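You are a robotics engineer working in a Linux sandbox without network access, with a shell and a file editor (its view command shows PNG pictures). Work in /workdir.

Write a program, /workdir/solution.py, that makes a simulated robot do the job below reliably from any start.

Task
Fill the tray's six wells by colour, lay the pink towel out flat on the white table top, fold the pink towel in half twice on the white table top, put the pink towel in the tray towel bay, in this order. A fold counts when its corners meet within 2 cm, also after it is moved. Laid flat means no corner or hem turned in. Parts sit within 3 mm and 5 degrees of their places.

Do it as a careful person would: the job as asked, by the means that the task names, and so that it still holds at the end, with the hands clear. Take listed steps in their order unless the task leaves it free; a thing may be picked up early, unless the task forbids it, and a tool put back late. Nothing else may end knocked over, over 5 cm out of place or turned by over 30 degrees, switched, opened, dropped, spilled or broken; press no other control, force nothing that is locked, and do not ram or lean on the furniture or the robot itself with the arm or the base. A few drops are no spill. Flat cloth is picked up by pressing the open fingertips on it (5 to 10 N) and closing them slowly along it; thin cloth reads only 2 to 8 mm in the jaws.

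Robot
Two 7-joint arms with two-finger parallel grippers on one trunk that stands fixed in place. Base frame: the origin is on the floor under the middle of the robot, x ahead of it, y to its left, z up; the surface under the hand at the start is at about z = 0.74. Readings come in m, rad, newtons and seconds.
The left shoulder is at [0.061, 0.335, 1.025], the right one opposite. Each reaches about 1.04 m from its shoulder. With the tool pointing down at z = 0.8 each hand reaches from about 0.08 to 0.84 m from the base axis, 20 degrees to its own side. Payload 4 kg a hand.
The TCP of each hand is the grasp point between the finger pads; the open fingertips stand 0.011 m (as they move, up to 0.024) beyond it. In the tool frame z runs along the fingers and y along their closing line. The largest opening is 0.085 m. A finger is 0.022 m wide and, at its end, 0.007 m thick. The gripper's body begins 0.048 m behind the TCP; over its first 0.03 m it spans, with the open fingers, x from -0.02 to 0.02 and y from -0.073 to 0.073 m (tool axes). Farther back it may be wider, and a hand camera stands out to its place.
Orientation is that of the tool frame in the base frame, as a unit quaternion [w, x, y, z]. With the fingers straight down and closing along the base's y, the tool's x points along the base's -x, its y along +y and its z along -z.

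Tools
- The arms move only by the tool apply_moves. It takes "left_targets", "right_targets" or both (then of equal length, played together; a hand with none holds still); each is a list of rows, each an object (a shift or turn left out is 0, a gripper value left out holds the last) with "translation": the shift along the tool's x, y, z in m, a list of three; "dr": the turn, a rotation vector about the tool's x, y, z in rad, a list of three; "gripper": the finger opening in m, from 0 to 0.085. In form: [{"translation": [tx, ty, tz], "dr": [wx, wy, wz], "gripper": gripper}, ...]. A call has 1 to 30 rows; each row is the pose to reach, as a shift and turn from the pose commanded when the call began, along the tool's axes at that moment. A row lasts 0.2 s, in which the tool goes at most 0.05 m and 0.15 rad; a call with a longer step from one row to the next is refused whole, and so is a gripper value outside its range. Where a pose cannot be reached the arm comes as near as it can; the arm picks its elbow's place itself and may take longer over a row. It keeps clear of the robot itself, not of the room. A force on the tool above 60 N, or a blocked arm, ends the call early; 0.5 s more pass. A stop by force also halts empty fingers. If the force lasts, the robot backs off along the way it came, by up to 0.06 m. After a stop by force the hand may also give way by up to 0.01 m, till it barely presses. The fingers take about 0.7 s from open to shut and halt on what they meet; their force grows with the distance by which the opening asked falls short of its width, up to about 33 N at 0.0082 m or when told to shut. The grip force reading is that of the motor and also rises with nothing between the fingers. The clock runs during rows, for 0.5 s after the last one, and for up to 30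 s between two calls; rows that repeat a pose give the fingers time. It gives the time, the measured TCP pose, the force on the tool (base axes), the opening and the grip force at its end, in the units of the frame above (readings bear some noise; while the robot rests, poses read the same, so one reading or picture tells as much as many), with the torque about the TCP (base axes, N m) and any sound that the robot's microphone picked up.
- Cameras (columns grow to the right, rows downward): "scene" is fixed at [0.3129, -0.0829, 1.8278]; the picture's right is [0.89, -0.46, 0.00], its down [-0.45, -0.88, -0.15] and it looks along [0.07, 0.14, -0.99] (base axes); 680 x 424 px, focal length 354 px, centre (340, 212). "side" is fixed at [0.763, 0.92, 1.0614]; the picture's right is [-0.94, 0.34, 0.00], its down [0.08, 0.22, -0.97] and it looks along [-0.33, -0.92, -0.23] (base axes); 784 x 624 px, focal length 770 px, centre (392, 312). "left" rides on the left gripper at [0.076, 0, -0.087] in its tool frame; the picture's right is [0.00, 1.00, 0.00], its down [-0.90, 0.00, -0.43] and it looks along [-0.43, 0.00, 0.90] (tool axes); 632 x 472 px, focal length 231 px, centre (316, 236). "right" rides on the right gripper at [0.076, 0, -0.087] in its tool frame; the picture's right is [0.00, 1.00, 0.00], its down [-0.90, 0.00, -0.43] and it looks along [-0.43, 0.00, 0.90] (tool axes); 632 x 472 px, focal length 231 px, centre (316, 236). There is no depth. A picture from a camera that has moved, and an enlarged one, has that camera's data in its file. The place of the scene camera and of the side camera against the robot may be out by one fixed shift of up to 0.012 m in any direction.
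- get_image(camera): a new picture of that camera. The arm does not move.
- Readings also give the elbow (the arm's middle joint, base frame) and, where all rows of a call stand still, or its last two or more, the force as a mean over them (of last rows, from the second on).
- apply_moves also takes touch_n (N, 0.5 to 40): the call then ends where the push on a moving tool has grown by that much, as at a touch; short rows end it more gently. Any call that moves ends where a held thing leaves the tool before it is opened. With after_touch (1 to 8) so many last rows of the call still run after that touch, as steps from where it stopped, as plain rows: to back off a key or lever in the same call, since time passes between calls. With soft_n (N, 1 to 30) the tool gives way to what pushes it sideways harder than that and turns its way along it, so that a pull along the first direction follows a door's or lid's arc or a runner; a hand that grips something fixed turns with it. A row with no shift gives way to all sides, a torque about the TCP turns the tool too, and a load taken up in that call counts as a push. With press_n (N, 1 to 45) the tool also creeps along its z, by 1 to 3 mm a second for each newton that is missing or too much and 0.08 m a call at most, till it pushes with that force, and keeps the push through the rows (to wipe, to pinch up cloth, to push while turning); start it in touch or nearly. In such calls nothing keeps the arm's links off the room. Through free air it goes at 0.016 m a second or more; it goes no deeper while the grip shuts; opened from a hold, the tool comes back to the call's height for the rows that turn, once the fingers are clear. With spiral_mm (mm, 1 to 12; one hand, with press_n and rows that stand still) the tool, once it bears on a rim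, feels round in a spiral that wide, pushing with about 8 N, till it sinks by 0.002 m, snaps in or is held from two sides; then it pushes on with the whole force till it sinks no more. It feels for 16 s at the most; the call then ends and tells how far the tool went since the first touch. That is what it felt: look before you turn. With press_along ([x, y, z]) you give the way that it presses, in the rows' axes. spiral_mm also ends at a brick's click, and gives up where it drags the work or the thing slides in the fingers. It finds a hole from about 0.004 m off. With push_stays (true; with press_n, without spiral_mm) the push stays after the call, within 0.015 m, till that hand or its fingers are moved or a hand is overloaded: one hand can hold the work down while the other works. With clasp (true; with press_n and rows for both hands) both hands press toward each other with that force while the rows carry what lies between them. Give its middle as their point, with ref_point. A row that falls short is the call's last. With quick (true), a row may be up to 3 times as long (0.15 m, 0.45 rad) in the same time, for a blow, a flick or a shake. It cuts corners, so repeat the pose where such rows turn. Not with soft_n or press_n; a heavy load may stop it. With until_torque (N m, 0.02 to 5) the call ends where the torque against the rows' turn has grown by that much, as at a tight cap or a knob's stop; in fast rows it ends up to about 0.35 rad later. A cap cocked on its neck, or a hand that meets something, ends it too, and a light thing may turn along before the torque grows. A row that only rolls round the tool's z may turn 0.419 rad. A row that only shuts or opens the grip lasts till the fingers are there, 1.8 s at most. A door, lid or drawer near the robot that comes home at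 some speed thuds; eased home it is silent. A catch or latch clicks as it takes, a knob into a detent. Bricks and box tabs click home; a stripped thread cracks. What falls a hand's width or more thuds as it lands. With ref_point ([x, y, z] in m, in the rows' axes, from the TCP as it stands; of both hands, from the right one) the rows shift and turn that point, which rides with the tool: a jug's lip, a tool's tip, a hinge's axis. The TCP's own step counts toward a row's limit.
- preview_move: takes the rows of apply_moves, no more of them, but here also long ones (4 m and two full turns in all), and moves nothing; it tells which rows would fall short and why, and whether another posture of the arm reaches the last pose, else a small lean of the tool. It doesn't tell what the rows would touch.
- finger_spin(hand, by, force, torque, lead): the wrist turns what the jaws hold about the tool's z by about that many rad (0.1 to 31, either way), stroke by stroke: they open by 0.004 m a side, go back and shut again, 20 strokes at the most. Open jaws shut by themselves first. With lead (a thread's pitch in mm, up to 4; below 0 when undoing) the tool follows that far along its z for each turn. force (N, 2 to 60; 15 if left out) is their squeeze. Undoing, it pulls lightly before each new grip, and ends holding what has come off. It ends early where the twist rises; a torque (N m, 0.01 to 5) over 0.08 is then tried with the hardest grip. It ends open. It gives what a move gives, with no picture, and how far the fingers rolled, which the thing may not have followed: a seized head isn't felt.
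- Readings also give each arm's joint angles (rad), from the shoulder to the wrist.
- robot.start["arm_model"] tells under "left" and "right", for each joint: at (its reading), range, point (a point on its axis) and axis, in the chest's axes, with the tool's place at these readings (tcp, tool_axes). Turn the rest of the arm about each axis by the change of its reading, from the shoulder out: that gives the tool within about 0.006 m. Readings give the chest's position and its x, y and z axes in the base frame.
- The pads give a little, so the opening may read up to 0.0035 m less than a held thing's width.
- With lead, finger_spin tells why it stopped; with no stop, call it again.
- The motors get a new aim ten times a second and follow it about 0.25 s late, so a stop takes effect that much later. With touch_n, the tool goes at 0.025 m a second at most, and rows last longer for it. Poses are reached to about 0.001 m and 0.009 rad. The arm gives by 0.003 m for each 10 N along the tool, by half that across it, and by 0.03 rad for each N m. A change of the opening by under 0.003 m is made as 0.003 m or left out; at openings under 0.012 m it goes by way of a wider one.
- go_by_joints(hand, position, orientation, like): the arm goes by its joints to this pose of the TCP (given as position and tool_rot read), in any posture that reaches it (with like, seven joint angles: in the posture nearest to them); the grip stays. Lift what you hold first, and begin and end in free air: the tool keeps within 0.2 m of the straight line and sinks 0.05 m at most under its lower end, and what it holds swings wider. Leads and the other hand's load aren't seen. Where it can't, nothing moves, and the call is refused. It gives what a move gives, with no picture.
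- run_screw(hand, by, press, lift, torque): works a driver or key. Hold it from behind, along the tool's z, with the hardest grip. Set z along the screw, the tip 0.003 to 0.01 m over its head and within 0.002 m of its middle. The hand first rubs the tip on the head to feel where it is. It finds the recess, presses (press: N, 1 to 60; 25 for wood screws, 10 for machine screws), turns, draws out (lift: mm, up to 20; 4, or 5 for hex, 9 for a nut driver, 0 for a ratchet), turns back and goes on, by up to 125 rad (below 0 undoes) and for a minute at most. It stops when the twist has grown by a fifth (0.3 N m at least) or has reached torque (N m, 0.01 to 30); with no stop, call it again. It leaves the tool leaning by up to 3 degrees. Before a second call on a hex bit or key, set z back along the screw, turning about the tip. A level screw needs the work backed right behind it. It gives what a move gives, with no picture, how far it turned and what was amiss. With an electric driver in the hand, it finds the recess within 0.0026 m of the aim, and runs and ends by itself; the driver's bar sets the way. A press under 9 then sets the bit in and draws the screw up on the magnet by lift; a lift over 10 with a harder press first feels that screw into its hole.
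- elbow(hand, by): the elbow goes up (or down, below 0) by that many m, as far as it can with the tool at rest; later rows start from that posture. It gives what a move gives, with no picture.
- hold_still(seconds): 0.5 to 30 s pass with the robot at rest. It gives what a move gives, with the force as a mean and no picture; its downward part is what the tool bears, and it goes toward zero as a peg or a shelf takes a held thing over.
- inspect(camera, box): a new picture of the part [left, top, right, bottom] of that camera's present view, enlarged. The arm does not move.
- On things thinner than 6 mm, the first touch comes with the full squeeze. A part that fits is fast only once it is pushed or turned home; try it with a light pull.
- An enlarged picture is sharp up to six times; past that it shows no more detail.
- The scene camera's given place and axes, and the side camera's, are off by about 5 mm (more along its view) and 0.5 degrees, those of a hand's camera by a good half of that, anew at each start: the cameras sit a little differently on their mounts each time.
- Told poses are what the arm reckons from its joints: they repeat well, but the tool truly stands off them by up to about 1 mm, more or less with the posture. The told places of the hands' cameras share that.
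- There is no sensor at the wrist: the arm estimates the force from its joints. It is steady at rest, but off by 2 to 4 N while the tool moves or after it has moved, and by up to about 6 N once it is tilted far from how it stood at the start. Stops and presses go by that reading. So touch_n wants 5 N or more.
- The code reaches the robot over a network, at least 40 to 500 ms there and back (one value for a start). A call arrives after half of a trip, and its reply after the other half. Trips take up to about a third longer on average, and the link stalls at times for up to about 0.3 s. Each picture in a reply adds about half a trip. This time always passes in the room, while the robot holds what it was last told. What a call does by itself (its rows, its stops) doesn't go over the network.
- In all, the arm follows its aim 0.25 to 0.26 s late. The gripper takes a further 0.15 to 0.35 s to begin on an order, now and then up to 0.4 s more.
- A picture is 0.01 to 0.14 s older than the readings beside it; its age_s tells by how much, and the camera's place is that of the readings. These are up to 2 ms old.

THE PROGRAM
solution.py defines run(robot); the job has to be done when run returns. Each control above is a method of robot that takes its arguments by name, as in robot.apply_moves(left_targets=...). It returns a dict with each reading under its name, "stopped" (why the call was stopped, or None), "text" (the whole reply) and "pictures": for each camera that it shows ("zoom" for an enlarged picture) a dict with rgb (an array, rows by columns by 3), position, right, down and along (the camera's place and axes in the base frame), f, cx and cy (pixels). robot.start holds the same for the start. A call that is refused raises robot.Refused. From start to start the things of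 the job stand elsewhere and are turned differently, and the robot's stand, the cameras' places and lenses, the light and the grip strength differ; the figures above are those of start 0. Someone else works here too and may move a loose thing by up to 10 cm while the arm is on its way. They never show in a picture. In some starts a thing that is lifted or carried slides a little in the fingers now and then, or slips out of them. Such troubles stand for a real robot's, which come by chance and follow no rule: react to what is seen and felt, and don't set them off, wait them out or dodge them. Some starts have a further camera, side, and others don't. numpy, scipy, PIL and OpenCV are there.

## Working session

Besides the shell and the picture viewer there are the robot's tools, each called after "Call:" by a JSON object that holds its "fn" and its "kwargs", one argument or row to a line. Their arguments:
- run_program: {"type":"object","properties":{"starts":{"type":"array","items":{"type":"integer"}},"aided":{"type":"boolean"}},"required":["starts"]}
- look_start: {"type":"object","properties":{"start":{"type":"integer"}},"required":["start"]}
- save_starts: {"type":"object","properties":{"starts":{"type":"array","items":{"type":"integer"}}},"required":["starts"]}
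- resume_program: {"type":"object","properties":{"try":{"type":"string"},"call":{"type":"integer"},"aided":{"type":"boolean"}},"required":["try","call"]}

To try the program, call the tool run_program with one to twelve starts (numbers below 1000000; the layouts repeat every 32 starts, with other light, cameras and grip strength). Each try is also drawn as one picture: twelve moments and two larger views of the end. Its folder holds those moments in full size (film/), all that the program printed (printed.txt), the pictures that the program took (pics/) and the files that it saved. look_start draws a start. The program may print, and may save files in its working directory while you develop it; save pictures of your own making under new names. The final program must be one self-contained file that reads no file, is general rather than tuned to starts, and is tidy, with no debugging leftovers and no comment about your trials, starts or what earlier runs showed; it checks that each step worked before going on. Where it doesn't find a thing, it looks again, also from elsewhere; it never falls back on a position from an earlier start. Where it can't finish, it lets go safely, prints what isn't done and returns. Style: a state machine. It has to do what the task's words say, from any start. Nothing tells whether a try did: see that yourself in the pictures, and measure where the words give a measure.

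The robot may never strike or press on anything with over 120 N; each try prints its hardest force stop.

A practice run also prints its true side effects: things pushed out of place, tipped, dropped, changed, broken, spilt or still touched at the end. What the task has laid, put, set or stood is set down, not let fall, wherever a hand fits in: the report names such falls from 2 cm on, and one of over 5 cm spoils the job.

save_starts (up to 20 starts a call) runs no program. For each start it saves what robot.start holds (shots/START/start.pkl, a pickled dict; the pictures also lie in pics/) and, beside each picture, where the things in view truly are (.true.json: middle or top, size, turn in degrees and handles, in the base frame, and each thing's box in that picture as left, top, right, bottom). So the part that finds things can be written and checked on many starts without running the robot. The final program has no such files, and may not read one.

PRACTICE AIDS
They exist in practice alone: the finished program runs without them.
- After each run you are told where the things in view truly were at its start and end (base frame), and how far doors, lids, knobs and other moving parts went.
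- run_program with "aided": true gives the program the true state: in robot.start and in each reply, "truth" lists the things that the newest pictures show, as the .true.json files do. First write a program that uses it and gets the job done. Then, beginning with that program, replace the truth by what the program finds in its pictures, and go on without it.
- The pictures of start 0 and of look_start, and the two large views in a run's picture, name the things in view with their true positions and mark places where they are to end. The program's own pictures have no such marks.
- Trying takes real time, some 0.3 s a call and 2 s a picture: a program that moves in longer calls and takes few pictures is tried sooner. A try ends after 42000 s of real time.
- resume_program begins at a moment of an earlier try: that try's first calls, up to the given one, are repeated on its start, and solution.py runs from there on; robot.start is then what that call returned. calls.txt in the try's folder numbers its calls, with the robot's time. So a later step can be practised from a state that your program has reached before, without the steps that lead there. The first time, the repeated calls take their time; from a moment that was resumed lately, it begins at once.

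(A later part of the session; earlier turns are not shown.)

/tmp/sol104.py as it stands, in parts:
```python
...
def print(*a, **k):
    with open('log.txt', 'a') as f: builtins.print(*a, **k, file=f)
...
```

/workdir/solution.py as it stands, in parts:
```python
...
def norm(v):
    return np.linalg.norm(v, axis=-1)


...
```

Call:
{"fn": "run_program", "kwargs": {
  "starts": [140,141,142,143,144,145,146,147,148,149,150,151],
  "aided": false
}}

```text
start 140: the program ran to its end; ended at 4241 s after 2061 calls; force stops 0; side effects: none; picture: runs/107_start140/film.png
truly, at the start (base frame, m): green mask cup middle [0.505, 0.393, 0.763], turned -90.0 degrees; orange scrub pot middle [0.569, 0.311, 0.765], turned -40.0 degrees; blue toner flask middle [0.569, 0.08, 0.783], turned 176.0 degrees; black charcoal tub middle [0.46, -0.049, 0.766], turned 107.0 degrees; red balm stick middle [0.501, 0.251, 0.771], turned 82.0 degrees; purple face roller middle [0.665, 0.413, 0.796], turned -84.0 degrees; pink towel middle [0.728, 0.18, 0.759], its own corners [[0.739, 0.187, 0.743], [0.842, 0.149, 0.748], [0.622, 0.072, 0.743], [0.695, 0.309, 0.743]], 37% lying open; white table top top [0.558, -0.256, 0.74], turned 90.0 degrees; tray towel bay top [0.34, 0.225, 0.745], turned 90.0 degrees; facial tray middle [0.34, 0.269, 0.752], turned -90.0 degrees; roller holder middle [0.598, 0.393, 0.753], turned -90.0 degrees
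truly, at the end (base frame, m): green mask cup middle [0.415, 0.373, 0.768], turned -104.0 degrees; orange scrub pot middle [0.353, 0.393, 0.77], turned -25.0 degrees; blue toner flask middle [0.31, 0.351, 0.788], turned 176.0 degrees; black charcoal tub middle [0.255, 0.367, 0.771], turned 174.0 degrees; red balm stick middle [0.292, 0.399, 0.776], turned 127.0 degrees; purple face roller middle [0.362, 0.345, 0.801], turned 180.0 degrees; pink towel middle [0.345, 0.225, 0.757], its own corners [[0.416, 0.145, 0.754], [0.415, 0.144, 0.764], [0.414, 0.156, 0.769], [0.424, 0.157, 0.748]], 26% lying open; white table top top [0.558, -0.256, 0.74], turned 90.0 degrees; tray towel bay top [0.34, 0.225, 0.745], turned 90.0 degrees; folded grey t-shirt middle [0.412, -0.79, 0.769], turned -89.0 degrees; folded grey t-shirt middle [0.429, -0.785, 0.749], turned -91.0 degrees; facial tray middle [0.34, 0.269, 0.752], turned -90.0 degrees; roller holder middle [0.598, 0.393, 0.753], turned -90.0 degrees
carry: a move was stopped: stopped in row 5 (left hand): the held thing left the tool; the commanded pose is now the measured one
set down: the left arm finds no way: it found no way there; nothing moved
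set down: a move was stopped: out of reach
set down: a move was stopped: out of reach
set down: a move was stopped: out of reach
set down: a move was stopped: out of reach
set down: a move was stopped: out of reach
set down: a move was stopped: out of reach
set down: the left arm finds no way: it found no way there; nothing moved
set down: the left arm finds no way: it found no way there; nothing moved
check second fold: the second fold's corners do not meet
spread by one: a move was stopped: stopped in row 3 (left hand): the held thing left the tool; the commanded pose is now the measured one
check bay: the towel's corners no longer meet
spread by one: a move was stopped: stopped in row 20 (right hand): the held thing left the tool; the commanded pose is now the measured one
check second fold: the second fold's corners do not meet
spread by one: a move was stopped: stopped in row 3 (right hand): the held thing left the tool; the commanded pose is now the measured one
check bay: the towel's corners no longer meet
spread by two: a move was stopped: stopped in row 3 (right hand): the held thing left the tool; the commanded pose is now the measured one

start 141: the program ran to its end; ended at 3582 s after 2184 calls; force stops 0; side effects: none; picture: runs/107_start141/film.png
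truly, at the start (base frame, m): green mask cup middle [0.566, 0.438, 0.763], turned -95.0 degrees; orange scrub pot middle [0.612, 0.349, 0.765], turned 128.0 degrees; blue toner flask middle [0.517, 0.057, 0.783], turned -87.0 degrees; black charcoal tub middle [0.58, 0.269, 0.766], turned 64.0 degrees; red balm stick middle [0.487, 0.005, 0.771], turned -134.0 degrees; purple face roller middle [0.729, 0.458, 0.796], turned -23.0 degrees; pink towel middle [0.798, 0.235, 0.759], its own corners [[0.811, 0.245, 0.743], [0.913, 0.222, 0.753], [0.701, 0.142, 0.743], [0.79, 0.338, 0.757]], 32% lying open; white table top top [0.608, -0.206, 0.74], turned 90.0 degrees; tray towel bay top [0.39, 0.275, 0.745], turned 90.0 degrees; facial tray middle [0.39, 0.319, 0.752], turned -90.0 degrees; roller holder middle [0.648, 0.443, 0.753], turned -90.0 degrees
truly, at the end (base frame, m): green mask cup middle [0.464, 0.423, 0.768], turned -95.0 degrees; orange scrub pot middle [0.402, 0.442, 0.77], turned 142.0 degrees; blue toner flask middle [0.36, 0.401, 0.788], turned -87.0 degrees; black charcoal tub middle [0.306, 0.416, 0.771], turned 63.0 degrees; red balm stick middle [0.343, 0.449, 0.776], turned -14.0 degrees; purple face roller middle [0.411, 0.394, 0.801], turned 15.0 degrees; pink towel middle [0.392, 0.273, 0.757], its own corners [[0.468, 0.196, 0.759], [0.463, 0.206, 0.767], [0.474, 0.208, 0.748], [0.468, 0.193, 0.748]], 27% lying open; white table top top [0.608, -0.206, 0.74], turned 90.0 degrees; tray towel bay top [0.39, 0.275, 0.745], turned 90.0 degrees; folded grey t-shirt middle [0.462, -0.74, 0.769], turned -89.0 degrees; folded grey t-shirt middle [0.479, -0.735, 0.749], turned -91.0 degrees; facial tray middle [0.39, 0.319, 0.752], turned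 -90.0 degrees; roller holder middle [0.648, 0.443, 0.753], turned -90.0 degrees
check second fold: the second fold's corners do not meet
check bay: the towel's corners no longer meet
spread by two: a move was stopped: stopped in row 16 (left hand): the held thing left the tool; the commanded pose is now the measured one
check bay: the towel's corners no longer meet
check second fold: the second fold's corners do not meet
check second fold: the second fold has gone wrong
compare corners: the first fold's corners do not meet
check all: the black part does not sit in its well

start 142: the program ran to its end; ended at 1332 s after 845 calls; force stops 0; side effects: none; picture: runs/107_start142/film.png
truly, at the start (base frame, m): green mask cup middle [0.501, 0.341, 0.763], turned -113.0 degrees; orange scrub pot middle [0.516, 0.254, 0.765], turned -119.0 degrees; blue toner flask middle [0.421, -0.047, 0.783], turned 82.0 degrees; black charcoal tub middle [0.321, -0.031, 0.766], turned 110.0 degrees; red balm stick middle [0.535, 0.073, 0.771], turned -42.0 degrees; purple face roller middle [0.688, 0.444, 0.796], turned 19.0 degrees; pink towel middle [0.746, 0.203, 0.758], its own corners [[0.758, 0.216, 0.743], [0.856, 0.174, 0.746], [0.652, 0.129, 0.743], [0.702, 0.324, 0.743]], 35% lying open; white table top top [0.558, -0.256, 0.74], turned 90.0 degrees; tray towel bay top [0.34, 0.225, 0.745], turned 90.0 degrees; facial tray middle [0.34, 0.269, 0.752], turned -90.0 degrees; roller holder middle [0.598, 0.394, 0.753], turned -90.0 degrees
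truly, at the end (base frame, m): green mask cup middle [0.414, 0.374, 0.768], turned -113.0 degrees; orange scrub pot middle [0.351, 0.392, 0.77], turned -88.0 degrees; blue toner flask middle [0.31, 0.351, 0.788], turned 85.0 degrees; black charcoal tub middle [0.254, 0.367, 0.771], turned 170.0 degrees; red balm stick middle [0.292, 0.399, 0.776], turned 64.0 degrees; purple face roller middle [0.361, 0.345, 0.801], turned 0.0 degrees; pink towel middle [0.343, 0.227, 0.757], its own corners [[0.421, 0.156, 0.748], [0.415, 0.155, 0.765], [0.412, 0.149, 0.76], [0.415, 0.144, 0.754]], 26% lying open; white table top top [0.558, -0.256, 0.74], turned 90.0 degrees; tray towel bay top [0.34, 0.225, 0.745], turned 90.0 degrees; folded grey t-shirt middle [0.412, -0.79, 0.769], turned -89.0 degrees; folded grey t-shirt middle [0.429, -0.785, 0.749], turned -91.0 degrees; facial tray middle [0.34, 0.269, 0.752], turned -90.0 degrees; roller holder middle [0.598, 0.394, 0.753], turned -90.0 degrees
carry: a move was stopped: stopped in row 7 (left hand): the held thing left the tool; the commanded pose is now the measured one
carry: a move was stopped: stopped in row 4 (left hand): the held thing left the tool; the commanded pose is now the measured one
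check second fold: the second fold's corners do not meet
spread by two: a move was stopped: stopped in row 3 (right hand): the held thing left the tool; the commanded pose is now the measured one

start 143: the program ran to its end; ended at 3875 s after 2362 calls; force stops 0; side effects: none; picture: runs/107_start143/film.png
truly, at the start (base frame, m): green mask cup middle [0.568, 0.241, 0.763], turned -77.0 degrees; orange scrub pot middle [0.466, 0.024, 0.765], turned -156.0 degrees; blue toner flask middle [0.713, 0.334, 0.783], turned -113.0 degrees; black charcoal tub middle [0.61, -0.098, 0.766], turned -174.0 degrees; red balm stick middle [0.589, -0.003, 0.771], turned 71.0 degrees; purple face roller middle [0.537, 0.397, 0.796], turned -180.0 degrees; pink towel middle [0.785, 0.145, 0.758], its own corners [[0.8, 0.152, 0.743], [0.883, 0.082, 0.748], [0.653, 0.069, 0.743], [0.79, 0.276, 0.744]], 37% lying open; white table top top [0.608, -0.306, 0.74], turned 90.0 degrees; tray towel bay top [0.39, 0.175, 0.745], turned 90.0 degrees; roller holder middle [0.648, 0.343, 0.753], turned -90.0 degrees; facial tray middle [0.39, 0.219, 0.752], turned -90.0 degrees
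truly, at the end (base frame, m): green mask cup middle [0.465, 0.323, 0.768], turned -62.0 degrees; orange scrub pot middle [0.401, 0.343, 0.77], turned -96.0 degrees; blue toner flask middle [0.36, 0.301, 0.788], turned -143.0 degrees; black charcoal tub middle [0.305, 0.317, 0.771], turned -39.0 degrees; red balm stick middle [0.342, 0.349, 0.776], turned 116.0 degrees; purple face roller middle [0.412, 0.295, 0.801], turned -180.0 degrees; pink towel middle [0.386, 0.169, 0.757], its own corners [[0.459, 0.095, 0.759], [0.463, 0.09, 0.753], [0.464, 0.099, 0.748], [0.458, 0.101, 0.765]], 26% lying open; white table top top [0.608, -0.306, 0.74], turned 90.0 degrees; tray towel bay top [0.39, 0.175, 0.745], turned 90.0 degrees; folded grey t-shirt middle [0.462, -0.84, 0.769], turned -89.0 degrees; folded grey t-shirt middle [0.479, -0.835, 0.749], turned -91.0 degrees; facial tray middle [0.39, 0.219, 0.752], turned -90.0 degrees
compare corners: the first fold's corners do not meet
spread by one: a move was stopped: stopped in row 23 (right hand): the held thing left the tool; the commanded pose is now the measured one
check bay: the towel's corners no longer meet
check second fold: the second fold's corners do not meet
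check bay: the towel's corners no longer meet
check second fold: the second fold's corners do not meet
spread by two: a move was stopped: stopped in row 11 (right hand): the held thing left the tool; the commanded pose is now the measured one
spread by two: a move was stopped: stopped in row 3 (right hand): the held thing left the tool; the commanded pose is now the measured one
check bay: the towel's corners no longer meet
spread by one: a move was stopped: stopped in row 3 (left hand): the held thing left the tool; the commanded pose is now the measured one
spread by one: a move was stopped: stopped in row 10 (left hand): the held thing left the tool; the commanded pose is now the measured one

start 144: the program ran to its end; ended at 1414 s after 869 calls; force stops 0; side effects: none; picture: runs/107_start144/film.png
truly, at the start (base frame, m): green mask cup middle [0.558, 0.335, 0.763], turned 116.0 degrees; orange scrub pot middle [0.564, 0.213, 0.765], turned 90.0 degrees; blue toner flask middle [0.7, -0.042, 0.783], turned 0.0 degrees; black charcoal tub middle [0.637, -0.018, 0.766], turned -179.0 degrees; red balm stick middle [0.515, -0.053, 0.771], turned 52.0 degrees; purple face roller middle [0.697, 0.376, 0.796], turned 14.0 degrees; pink towel middle [0.763, 0.166, 0.758], its own corners [[0.772, 0.177, 0.743], [0.874, 0.125, 0.748], [0.655, 0.101, 0.743], [0.749, 0.292, 0.743]], 38% lying open; white table top top [0.608, -0.306, 0.74], turned 90.0 degrees; tray towel bay top [0.39, 0.175, 0.745], turned 90.0 degrees; facial tray middle [0.39, 0.219, 0.752], turned -90.0 degrees; roller holder middle [0.648, 0.344, 0.753], turned -90.0 degrees
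truly, at the end (base frame, m): green mask cup middle [0.464, 0.325, 0.768], turned 116.0 degrees; orange scrub pot middle [0.401, 0.343, 0.77], turned 119.0 degrees; blue toner flask middle [0.359, 0.301, 0.788], turned -14.0 degrees; black charcoal tub middle [0.305, 0.317, 0.771], turned -60.0 degrees; red balm stick middle [0.341, 0.348, 0.776], turned 158.0 degrees; purple face roller middle [0.41, 0.295, 0.801], turned 0.0 degrees; pink towel middle [0.393, 0.174, 0.757], its own corners [[0.464, 0.094, 0.759], [0.466, 0.092, 0.753], [0.472, 0.105, 0.748], [0.462, 0.107, 0.765]], 26% lying open; white table top top [0.608, -0.306, 0.74], turned 90.0 degrees; tray towel bay top [0.39, 0.175, 0.745], turned 90.0 degrees; folded grey t-shirt middle [0.462, -0.84, 0.769], turned -89.0 degrees; folded grey t-shirt middle [0.479, -0.835, 0.749], turned -91.0 degrees; facial tray middle [0.39, 0.219, 0.752], turned -90.0 degrees
spread by two: a move was stopped: stopped in row 3 (left hand): the held thing left the tool; the commanded pose is now the measured one
check bay: the towel's corners no longer meet
compare corners: the first fold's corners do not meet

start 145: the program ran to its end; ended at 3030 s after 1884 calls; force stops 0; side effects: none; picture: runs/107_start145/film.png
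truly, at the start (base frame, m): green mask cup middle [0.503, 0.418, 0.763], turned -94.0 degrees; orange scrub pot middle [0.483, 0.278, 0.765], turned 87.0 degrees; blue toner flask middle [0.545, -0.03, 0.783], turned -178.0 degrees; black charcoal tub middle [0.533, 0.17, 0.766], turned -114.0 degrees; red balm stick middle [0.543, 0.268, 0.771], turned -74.0 degrees; purple face roller middle [0.711, 0.409, 0.796], turned 163.0 degrees; pink towel middle [0.739, 0.198, 0.759], its own corners [[0.754, 0.204, 0.743], [0.859, 0.183, 0.75], [0.655, 0.112, 0.743], [0.723, 0.304, 0.751]], 36% lying open; white table top top [0.558, -0.256, 0.74], turned 90.0 degrees; tray towel bay top [0.34, 0.225, 0.745], turned 90.0 degrees; roller holder middle [0.598, 0.394, 0.753], turned -90.0 degrees; facial tray middle [0.34, 0.269, 0.752], turned -90.0 degrees
truly, at the end (base frame, m): green mask cup middle [0.414, 0.374, 0.768], turned -108.0 degrees; orange scrub pot middle [0.352, 0.393, 0.77], turned 103.0 degrees; blue toner flask middle [0.31, 0.351, 0.788], turned -177.0 degrees; black charcoal tub middle [0.255, 0.367, 0.771], turned -54.0 degrees; red balm stick middle [0.292, 0.399, 0.776], turned -29.0 degrees; purple face roller middle [0.362, 0.345, 0.801], turned -180.0 degrees; pink towel middle [0.344, 0.22, 0.757], its own corners [[0.416, 0.151, 0.767], [0.422, 0.152, 0.749], [0.416, 0.14, 0.753], [0.414, 0.14, 0.759]], 26% lying open; white table top top [0.558, -0.256, 0.74], turned 90.0 degrees; tray towel bay top [0.34, 0.225, 0.745], turned 90.0 degrees; folded grey t-shirt middle [0.412, -0.79, 0.769], turned -89.0 degrees; folded grey t-shirt middle [0.429, -0.785, 0.749], turned -91.0 degrees; facial tray middle [0.34, 0.269, 0.752], turned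 -90.0 degrees; roller holder middle [0.598, 0.394, 0.753], turned -90.0 degrees
spread by one: a move was stopped: stopped in row 3 (right hand): the held thing left the tool; the commanded pose is now the measured one
spread by one: a move was stopped: stopped in row 3 (left hand): the held thing left the tool; the commanded pose is now the measured one
check second fold: the second fold's corners do not meet
check bay: the towel's corners no longer meet
spread by two: a move was stopped: stopped in row 15 (right hand): the held thing left the tool; the commanded pose is now the measured one
check second fold: the second fold's corners do not meet
check bay: the towel's corners no longer meet
spread by one: a move was stopped: stopped in row 20 (left hand): the held thing left the tool; the commanded pose is now the measured one
spread by two: a move was stopped: stopped in row 3 (right hand): the held thing left the tool; the commanded pose is now the measured one

start 146: the program ran to its end; ended at 645 s after 415 calls; force stops 0; side effects: none; picture: runs/107_start146/film.png
truly, at the start (base frame, m): green mask cup middle [0.57, 0.319, 0.763], turned -73.0 degrees; orange scrub pot middle [0.598, 0.221, 0.765], turned -73.0 degrees; blue toner flask middle [0.617, 0.027, 0.783], turned -94.0 degrees; black charcoal tub middle [0.512, 0.017, 0.766], turned 38.0 degrees; red balm stick middle [0.565, 0.098, 0.771], turned 84.0 degrees; purple face roller middle [0.81, 0.39, 0.796], turned 39.0 degrees; pink towel middle [0.79, 0.198, 0.759], its own corners [[0.803, 0.211, 0.743], [0.9, 0.153, 0.748], [0.688, 0.125, 0.743], [0.773, 0.325, 0.744]], 36% lying open; white table top top [0.608, -0.256, 0.74], turned 90.0 degrees; tray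 towel bay top [0.39, 0.225, 0.745], turned 90.0 degrees; roller holder middle [0.648, 0.394, 0.753], turned -90.0 degrees; facial tray middle [0.39, 0.269, 0.752], turned -90.0 degrees
truly, at the end (base frame, m): green mask cup middle [0.463, 0.374, 0.768], turned -73.0 degrees; orange scrub pot middle [0.402, 0.394, 0.77], turned -43.0 degrees; blue toner flask middle [0.361, 0.351, 0.788], turned -93.0 degrees; black charcoal tub middle [0.305, 0.367, 0.771], turned 68.0 degrees; red balm stick middle [0.341, 0.399, 0.776], turned 144.0 degrees; purple face roller middle [0.411, 0.345, 0.801], turned 0.0 degrees; pink towel middle [0.39, 0.222, 0.758], its own corners [[0.462, 0.149, 0.754], [0.467, 0.15, 0.748], [0.461, 0.151, 0.766], [0.465, 0.141, 0.764]], 27% lying open; white table top top [0.608, -0.256, 0.74], turned 90.0 degrees; tray towel bay top [0.39, 0.225, 0.745], turned 90.0 degrees; folded grey t-shirt middle [0.462, -0.79, 0.769], turned -89.0 degrees; folded grey t-shirt middle [0.479, -0.785, 0.749], turned -91.0 degrees; facial tray middle [0.39, 0.269, 0.752], turned -90.0 degrees

start 147: the program ran to its end; ended at 1058 s after 657 calls; force stops 0; side effects: none; picture: runs/107_start147/film.png
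truly, at the start (base frame, m): green mask cup middle [0.569, 0.403, 0.763], turned -114.0 degrees; orange scrub pot middle [0.61, 0.303, 0.765], turned -62.0 degrees; blue toner flask middle [0.549, 0.084, 0.783], turned 95.0 degrees; black charcoal tub middle [0.522, 0.014, 0.766], turned 124.0 degrees; red balm stick middle [0.462, 0.086, 0.771], turned 179.0 degrees; purple face roller middle [0.769, 0.412, 0.796], turned 156.0 degrees; pink towel middle [0.76, 0.22, 0.759], its own corners [[0.77, 0.227, 0.743], [0.872, 0.189, 0.748], [0.656, 0.117, 0.743], [0.722, 0.35, 0.743]], 37% lying open; white table top top [0.608, -0.256, 0.74], turned 90.0 degrees; tray towel bay top [0.39, 0.225, 0.745], turned 90.0 degrees; facial tray middle [0.39, 0.269, 0.752], turned -90.0 degrees; roller holder middle [0.648, 0.394, 0.753], turned -90.0 degrees
truly, at the end (base frame, m): green mask cup middle [0.464, 0.375, 0.768], turned -128.0 degrees; orange scrub pot middle [0.402, 0.393, 0.77], turned -48.0 degrees; blue toner flask middle [0.36, 0.351, 0.788], turned 94.0 degrees; black charcoal tub middle [0.305, 0.367, 0.771], turned -161.0 degrees; red balm stick middle [0.342, 0.399, 0.776], turned -76.0 degrees; purple face roller middle [0.413, 0.345, 0.801], turned -180.0 degrees; pink towel middle [0.396, 0.219, 0.757], its own corners [[0.478, 0.154, 0.748], [0.47, 0.152, 0.766], [0.47, 0.144, 0.76], [0.472, 0.141, 0.751]], 26% lying open; white table top top [0.608, -0.256, 0.74], turned 90.0 degrees; tray towel bay top [0.39, 0.225, 0.745], turned 90.0 degrees; folded grey t-shirt middle [0.462, -0.79, 0.769], turned -89.0 degrees; folded grey t-shirt middle [0.479, -0.785, 0.749], turned -91.0 degrees; facial tray middle [0.39, 0.269, 0.752], turned -90.0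 degrees
check second fold: the second fold's corners do not meet
spread by one: a move was stopped: stopped in row 3 (right hand): the held thing left the tool; the commanded pose is now the measured one

start 148: the program ran to its end; ended at 895 s after 573 calls; force stops 0; side effects: none; picture: runs/107_start148/film.png
truly, at the start (base frame, m): green mask cup middle [0.565, 0.381, 0.763], turned -90.0 degrees; orange scrub pot middle [0.634, 0.318, 0.765], turned -91.0 degrees; blue toner flask middle [0.562, 0.131, 0.783], turned 2.0 degrees; black charcoal tub middle [0.587, 0.082, 0.766], turned -96.0 degrees; red balm stick middle [0.381, 0.009, 0.771], turned 51.0 degrees; purple face roller middle [0.805, 0.364, 0.796], turned 163.0 degrees; pink towel middle [0.781, 0.204, 0.759], its own corners [[0.79, 0.216, 0.743], [0.891, 0.164, 0.747], [0.676, 0.138, 0.743], [0.759, 0.333, 0.743]], 37% lying open; white table top top [0.608, -0.256, 0.74], turned 90.0 degrees; tray towel bay top [0.39, 0.225, 0.745], turned 90.0 degrees; facial tray middle [0.39, 0.269, 0.752], turned -90.0 degrees; roller holder middle [0.648, 0.393, 0.753], turned -90.0 degrees
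truly, at the end (base frame, m): green mask cup middle [0.465, 0.373, 0.768], turned -90.0 degrees; orange scrub pot middle [0.403, 0.393, 0.77], turned -77.0 degrees; blue toner flask middle [0.36, 0.351, 0.788], turned -14.0 degrees; black charcoal tub middle [0.306, 0.367, 0.771], turned -50.0 degrees; red balm stick middle [0.343, 0.399, 0.776], turned 171.0 degrees; purple face roller middle [0.413, 0.345, 0.801], turned 180.0 degrees; pink towel middle [0.388, 0.216, 0.757], its own corners [[0.463, 0.144, 0.748], [0.462, 0.146, 0.769], [0.457, 0.136, 0.762], [0.457, 0.131, 0.753]], 26% lying open; white table top top [0.608, -0.256, 0.74], turned 90.0 degrees; tray towel bay top [0.39, 0.225, 0.745], turned 90.0 degrees; folded grey t-shirt middle [0.462, -0.79, 0.769], turned -89.0 degrees; folded grey t-shirt middle [0.479, -0.785, 0.749], turned -91.0 degrees; facial tray middle [0.39, 0.269, 0.752], turned -90.0 degrees
insert: the purple part does not go into its well
spread by two: a move was stopped: stopped in row 3 (left hand): the held thing left the tool; the commanded pose is now the measured one
spread by two: a move was stopped: stopped in row 9 (left hand): the held thing left the tool; the commanded pose is now the measured one

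start 149: the program ran to its end; ended at 7466 s after 3967 calls; force stops 0; side effects: none; picture: runs/107_start149/film.png
truly, at the start (base frame, m): green mask cup middle [0.502, 0.398, 0.763], turned -109.0 degrees; orange scrub pot middle [0.501, 0.253, 0.765], turned -117.0 degrees; blue toner flask middle [0.519, 0.166, 0.783], turned 152.0 degrees; black charcoal tub middle [0.549, -0.117, 0.766], turned 99.0 degrees; red balm stick middle [0.613, -0.103, 0.771], turned -82.0 degrees; purple face roller middle [0.668, 0.011, 0.796], turned 70.0 degrees; pink towel middle [0.713, 0.125, 0.759], its own corners [[0.724, 0.132, 0.743], [0.825, 0.089, 0.745], [0.602, 0.029, 0.743], [0.684, 0.255, 0.743]], 37% lying open; white table top top [0.558, -0.306, 0.74], turned 90.0 degrees; tray towel bay top [0.34, 0.175, 0.745], turned 90.0 degrees; facial tray middle [0.34, 0.219, 0.752], turned -90.0 degrees; roller holder middle [0.598, 0.343, 0.753], turned -90.0 degrees
truly, at the end (base frame, m): green mask cup middle [0.413, 0.323, 0.768], turned -124.0 degrees; orange scrub pot middle [0.352, 0.342, 0.77], turned -87.0 degrees; blue toner flask middle [0.31, 0.301, 0.788], turned 138.0 degrees; black charcoal tub middle [0.256, 0.316, 0.771], turned 68.0 degrees; red balm stick middle [0.292, 0.348, 0.776], turned 68.0 degrees; purple face roller middle [0.362, 0.294, 0.801], turned 165.0 degrees; pink towel middle [0.34, 0.173, 0.757], its own corners [[0.408, 0.09, 0.753], [0.41, 0.092, 0.764], [0.413, 0.102, 0.769], [0.416, 0.101, 0.749]], 27% lying open; white table top top [0.558, -0.306, 0.74], turned 90.0 degrees; tray towel bay top [0.34, 0.174, 0.745], turned 90.0 degrees; folded grey t-shirt middle [0.412, -0.84, 0.769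], turned -89.0 degrees; folded grey t-shirt middle [0.429, -0.835, 0.749], turned -91.0 degrees; facial tray middle [0.34, 0.218, 0.752], turned -90.0 degrees; roller holder middle [0.598, 0.343, 0.753], turned -90.0 degrees
check second fold: the second fold has gone wrong
check second fold: the second fold's corners do not meet
check bay: the towel's corners no longer meet
spread by one: a move was stopped: stopped in row 3 (right hand): the held thing left the tool; the commanded pose is now the measured one
check bay: the towel's corners no longer meet
check second fold: the second fold's corners do not meet
spread by two: a move was stopped: stopped in row 14 (right hand): the held thing left the tool; the commanded pose is now the measured one
check second fold: the second fold's corners do not meet
check bay: the towel's corners no longer meet
check bay: the towel's corners no longer meet
compare corners: the first fold's corners do not meet
check second fold: the second fold's corners do not meet

start 150: the program ran to its end; ended at 3140 s after 1942 calls; force stops 0; side effects: none; picture: runs/107_start150/film.png
truly, at the start (base frame, m): green mask cup middle [0.501, 0.262, 0.763], turned -99.0 degrees; orange scrub pot middle [0.547, 0.191, 0.765], turned -2.0 degrees; blue toner flask middle [0.604, 0.245, 0.783], turned -102.0 degrees; black charcoal tub middle [0.367, -0.149, 0.766], turned -146.0 degrees; red balm stick middle [0.655, 0.016, 0.771], turned 93.0 degrees; purple face roller middle [0.596, 0.319, 0.8], turned -93.0 degrees; pink towel middle [0.735, 0.117, 0.758], its own corners [[0.75, 0.122, 0.743], [0.85, 0.087, 0.747], [0.636, 0.041, 0.743], [0.704, 0.244, 0.743]], 37% lying open; white table top top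 [0.558, -0.356, 0.74], turned 90.0 degrees; tray towel bay top [0.34, 0.125, 0.745], turned 90.0 degrees; roller holder middle [0.596, 0.318, 0.753], turned -93.0 degrees; facial tray middle [0.34, 0.169, 0.752], turned -90.0 degrees
truly, at the end (base frame, m): green mask cup middle [0.414, 0.273, 0.768], turned -113.0 degrees; orange scrub pot middle [0.351, 0.292, 0.77], turned -6.0 degrees; blue toner flask middle [0.31, 0.25, 0.788], turned -89.0 degrees; black charcoal tub middle [0.254, 0.267, 0.771], turned -100.0 degrees; red balm stick middle [0.291, 0.299, 0.776], turned 95.0 degrees; purple face roller middle [0.363, 0.244, 0.801], turned 165.0 degrees; pink towel middle [0.342, 0.127, 0.757], its own corners [[0.412, 0.042, 0.751], [0.412, 0.044, 0.757], [0.411, 0.055, 0.768], [0.417, 0.056, 0.748]], 27% lying open; white table top top [0.558, -0.356, 0.74], turned 90.0 degrees; tray towel bay top [0.34, 0.125, 0.745], turned 90.0 degrees; folded grey t-shirt middle [0.412, -0.89, 0.769], turned -89.0 degrees; folded grey t-shirt middle [0.429, -0.885, 0.749], turned -91.0 degrees
carry: the tray is no longer where it was
compare corners: the first fold's corners do not meet
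stow: the jaws do not hold all four layers
spread by one: a move was stopped: stopped in row 3 (left hand): the held thing left the tool; the commanded pose is now the measured one
spread by two: a move was stopped: out of reach
put down: a move was stopped: out of reach
check second fold: the second fold's corners do not meet
check bay: the towel's corners no longer meet
spread by one: a move was stopped: out of reach

start 151: the program ran to its end; ended at 2827 s after 1699 calls; force stops 0; side effects: none; picture: runs/107_start151/film.png
truly, at the start (base frame, m): green mask cup middle [0.561, 0.341, 0.763], turned -151.0 degrees; orange scrub pot middle [0.584, 0.161, 0.765], turned -79.0 degrees; blue toner flask middle [0.504, 0.021, 0.783], turned -41.0 degrees; black charcoal tub middle [0.519, -0.051, 0.766], turned -156.0 degrees; red balm stick middle [0.556, 0.272, 0.771], turned -169.0 degrees; purple face roller middle [0.78, 0.369, 0.796], turned -158.0 degrees; pink towel middle [0.796, 0.207, 0.758], its own corners [[0.803, 0.219, 0.743], [0.908, 0.18, 0.746], [0.694, 0.099, 0.743], [0.752, 0.336, 0.743]], 35% lying open; white table top top [0.608, -0.256, 0.74], turned 90.0 degrees; tray towel bay top [0.39, 0.225, 0.745], turned 90.0 degrees; facial tray middle [0.39, 0.269, 0.752], turned -90.0 degrees; folded grey t-shirt middle [0.462, -0.79, 0.769], turned -89.0 degrees; folded grey t-shirt middle [0.479, -0.785, 0.749], turned -91.0 degrees; roller holder middle [0.648, 0.393, 0.753], turned -90.0 degrees
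truly, at the end (base frame, m): green mask cup middle [0.464, 0.373, 0.768], turned -158.0 degrees; orange scrub pot middle [0.402, 0.393, 0.77], turned -48.0 degrees; blue toner flask middle [0.36, 0.351, 0.788], turned -41.0 degrees; black charcoal tub middle [0.306, 0.367, 0.771], turned -88.0 degrees; red balm stick middle [0.343, 0.399, 0.776], turned -154.0 degrees; purple face roller middle [0.412, 0.344, 0.801], turned -180.0 degrees; pink towel middle [0.392, 0.216, 0.758], its own corners [[0.462, 0.143, 0.768], [0.466, 0.144, 0.752], [0.459, 0.135, 0.754], [0.46, 0.133, 0.765]], 26% lying open; white table top top [0.608, -0.256, 0.74], turned 90.0 degrees; tray towel bay top [0.39, 0.225, 0.745], turned 90.0 degrees; folded grey t-shirt middle [0.462, -0.79, 0.769], turned -89.0 degrees; folded grey t-shirt middle [0.479, -0.785, 0.749], turned -91.0 degrees; facial tray middle [0.39, 0.269, 0.752], turned -90.0 degrees
carry: a move was stopped: stopped in row 5 (left hand): the held thing left the tool; the commanded pose is now the measured one
carry: a move was stopped: stopped in row 15 (left hand): the held thing left the tool; the commanded pose is now the measured one
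set down: a move was stopped: stopped in row 14 (left hand): the held thing left the tool; the commanded pose is now the measured one
check bay: the towel's corners no longer meet
spread by one: a move was stopped: stopped in row 22 (left hand): the held thing left the tool; the commanded pose is now the measured one
spread by two: a move was stopped: stopped in row 19 (right hand): the held thing left the tool; the commanded pose is now the measured one
compare corners: the first fold's corners do not meet
check second fold: the second fold's corners do not meet
check second fold: the second fold's corners do not meet
spread by one: a move was stopped: stopped in row 3 (left hand): the held thing left the tool; the commanded pose is now the measured one
```

```bash
cd /workdir && cp solution.py dev/solution_b107.py && cp -r dev/src dev/src_ctx18 && ls runs/107_start140 && cat > /tmp/ev107.py <<'EOF'
import numpy as np, itertools
D={
140:([.34,.269],[[0.415,0.373,0.768],[0.353,0.393,0.77],[0.31,0.351,0.788],[0.255,0.367,0.771],[0.292,0.399,0.776],[0.362,0.345,0.801]],[[0.416,0.145,0.754],[0.415,0.144,0.764],[0.414,0.156,0.769],[0.424,0.157,0.748]]),
141:([.39,.319],[[0.464,0.423,0.768],[0.402,0.442,0.77],[0.36,0.401,0.788],[0.306,0.416,0.771],[0.343,0.449,0.776],[0.411,0.394,0.801]],[[0.468,0.196,0.759],[0.463,0.206,0.767],[0.474,0.208,0.748],[0.468,0.193,0.748]]),
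142:([.34,.269],[[0.414,0.374,0.768],[0.351,0.392,0.77],[0.31,0.351,0.788],[0.254,0.367,0.771],[0.292,0.399,0.776],[0.361,0.345,0.801]],[[0.421,0.156,0.748],[0.415,0.155,0.765],[0.412,0.149,0.76],[0.415,0.144,0.754]]),
143:([.39,.219],[[0.465,0.323,0.768],[0.401,0.343,0.77],[0.36,0.301,0.788],[0.305,0.317,0.771],[0.342,0.349,0.776],[0.412,0.295,0.801]],[[0.459,0.095,0.759],[0.463,0.09,0.753],[0.464,0.099,0.748],[0.458,0.101,0.765]]),
144:([.39,.219],[[0.464,0.325,0.768],[0.401,0.343,0.77],[0.359,0.301,0.788],[0.305,0.317,0.771],[0.341,0.348,0.776],[0.41,0.295,0.801]],[[0.464,0.094,0.759],[0.466,0.092,0.753],[0.472,0.105,0.748],[0.462,0.107,0.765]]),
145:([.34,.269],[[0.414,0.374,0.768],[0.352,0.393,0.77],[0.31,0.351,0.788],[0.255,0.367,0.771],[0.292,0.399,0.776],[0.362,0.345,0.801]],[[0.416,0.151,0.767],[0.422,0.152,0.749],[0.416,0.14,0.753],[0.414,0.14,0.759]]),
146:([.39,.269],[[0.463,0.374,0.768],[0.402,0.394,0.77],[0.361,0.351,0.788],[0.305,0.367,0.771],[0.341,0.399,0.776],[0.411,0.345,0.801]],[[0.462,0.149,0.754],[0.467,0.15,0.748],[0.461,0.151,0.766],[0.465,0.141,0.764]]),
147:([.39,.269],[[0.464,0.375,0.768],[0.402,0.393,0.77],[0.36,0.351,0.788],[0.305,0.367,0.771],[0.342,0.399,0.776],[0.413,0.345,0.801]],[[0.478,0.154,0.748],[0.47,0.152,0.766],[0.47,0.144,0.76],[0.472,0.141,0.751]]),
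148:([.39,.269],[[0.465,0.373,0.768],[0.403,0.393,0.77],[0.36,0.351,0.788],[0.306,0.367,0.771],[0.343,0.399,0.776],[0.413,0.345,0.801]],[[0.463,0.144,0.748],[0.462,0.146,0.769],[0.457,0.136,0.762],[0.457,0.131,0.753]]),
149:([.34,.218],[[0.413,0.323,0.768],[0.352,0.342,0.77],[0.31,0.301,0.788],[0.256,0.316,0.771],[0.292,0.348,0.776],[0.362,0.294,0.801]],[[0.408,0.09,0.753],[0.41,0.092,0.764],[0.413,0.102,0.769],[0.416,0.101,0.749]]),
150:([.34,.169],[[0.414,0.273,0.768],[0.351,0.292,0.77],[0.31,0.25,0.788],[0.254,0.267,0.771],[0.291,0.299,0.776],[0.363,0.244,0.801]],[[0.412,0.042,0.751],[0.412,0.044,0.757],[0.411,0.055,0.768],[0.417,0.056,0.748]]),
151:([.39,.269],[[0.464,0.373,0.768],[0.402,0.393,0.77],[0.36,0.351,0.788],[0.306,0.367,0.771],[0.343,0.399,0.776],[0.412,0.344,0.801]],[[0.462,0.143,0.768],[0.466,0.144,0.752],[0.459,0.135,0.754],[0.46,0.133,0.765]]),
}
W=np.array([[.074,.105],[.012,.124],[-.030,.082],[-.085,.098],[-.048,.130],[.022,.076]])
for s,(t,p,c) in D.items():
    t,p,c=map(np.array,(t,p,c))
    e=np.linalg.norm(p[:,:2]-t-W,axis=1).max()
    g2=max(np.linalg.norm((a-b)[:2]) for a,b in itertools.combinations(c,2))
    g3={f"{i}{j}":round(1e3*np.linalg.norm(c[i]-c[j]),1) for i,j in itertools.combinations(range(4),2)}
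    print(s,"part err %.1f"%(e*1e3),"gap2D %.1f"%(g2*1e3),"3D",g3,"bay margin %.0f"%(1e3*(0.101-np.abs(c[:,:2]-t+[0,.044]).max())))
EOF
python3 /tmp/ev107.py
```

```text
calls.txt
film
film.png
pics
printed.txt
solution.py
140 part err 1.4 gap2D 15.8 3D {'01': np.float64(10.1), '02': np.float64(18.7), '03': np.float64(15.6), '12': np.float64(13.0), '13': np.float64(22.5), '23': np.float64(23.3)} bay margin 17
141 part err 1.4 gap2D 16.2 3D {'01': np.float64(13.7), '02': np.float64(17.3), '03': np.float64(11.4), '12': np.float64(22.0), '13': np.float64(23.6), '23': np.float64(16.2)} bay margin 17
142 part err 1.4 gap2D 13.4 3D {'01': np.float64(18.1), '02': np.float64(16.6), '03': np.float64(14.7), '12': np.float64(8.4), '13': np.float64(15.6), '23': np.float64(8.4)} bay margin 20
143 part err 1.4 gap2D 12.1 3D {'01': np.float64(8.8), '02': np.float64(12.7), '03': np.float64(8.5), '12': np.float64(10.3), '13': np.float64(17.0), '23': np.float64(18.1)} bay margin 16
144 part err 2.0 gap2D 15.5 3D {'01': np.float64(6.6), '02': np.float64(17.5), '03': np.float64(14.5), '12': np.float64(15.2), '13': np.float64(19.6), '23': np.float64(19.8)} bay margin 18
145 part err 0.0 gap2D 14.4 3D {'01': np.float64(19.0), '02': np.float64(17.8), '03': np.float64(13.7), '12': np.float64(14.0), '13': np.float64(17.5), '23': np.float64(6.3)} bay margin 16
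146 part err 1.0 gap2D 10.8 3D {'01': np.float64(7.9), '02': np.float64(12.2), '03': np.float64(13.2), '12': np.float64(19.0), '13': np.float64(18.5), '23': np.float64(11.0)} bay margin 17
147 part err 1.0 gap2D 14.3 3D {'01': np.float64(19.8), '02': np.float64(17.5), '03': np.float64(14.6), '12': np.float64(10.0), '13': np.float64(18.7), '23': np.float64(9.7)} bay margin 13
148 part err 1.4 gap2D 15.8 3D {'01': np.float64(21.1), '02': np.float64(17.2), '03': np.float64(15.2), '12': np.float64(13.2), '13': np.float64(22.5), '23': np.float64(10.3)} bay margin 7
149 part err 1.0 gap2D 13.6 3D {'01': np.float64(11.4), '02': np.float64(20.6), '03': np.float64(14.2), '12': np.float64(11.6), '13': np.float64(18.5), '23': np.float64(20.2)} bay margin 17
150 part err 1.4 gap2D 14.9 3D {'01': np.float64(6.3), '02': np.float64(21.4), '03': np.float64(15.2), '12': np.float64(15.6), '13': np.float64(15.8), '23': np.float64(20.9)} bay margin 18
151 part err 1.0 gap2D 12.5 3D {'01': np.float64(16.5), '02': np.float64(16.4), '03': np.float64(10.6), '12': np.float64(11.6), '13': np.float64(18.1), '23': np.float64(11.2)} bay margin 9
```

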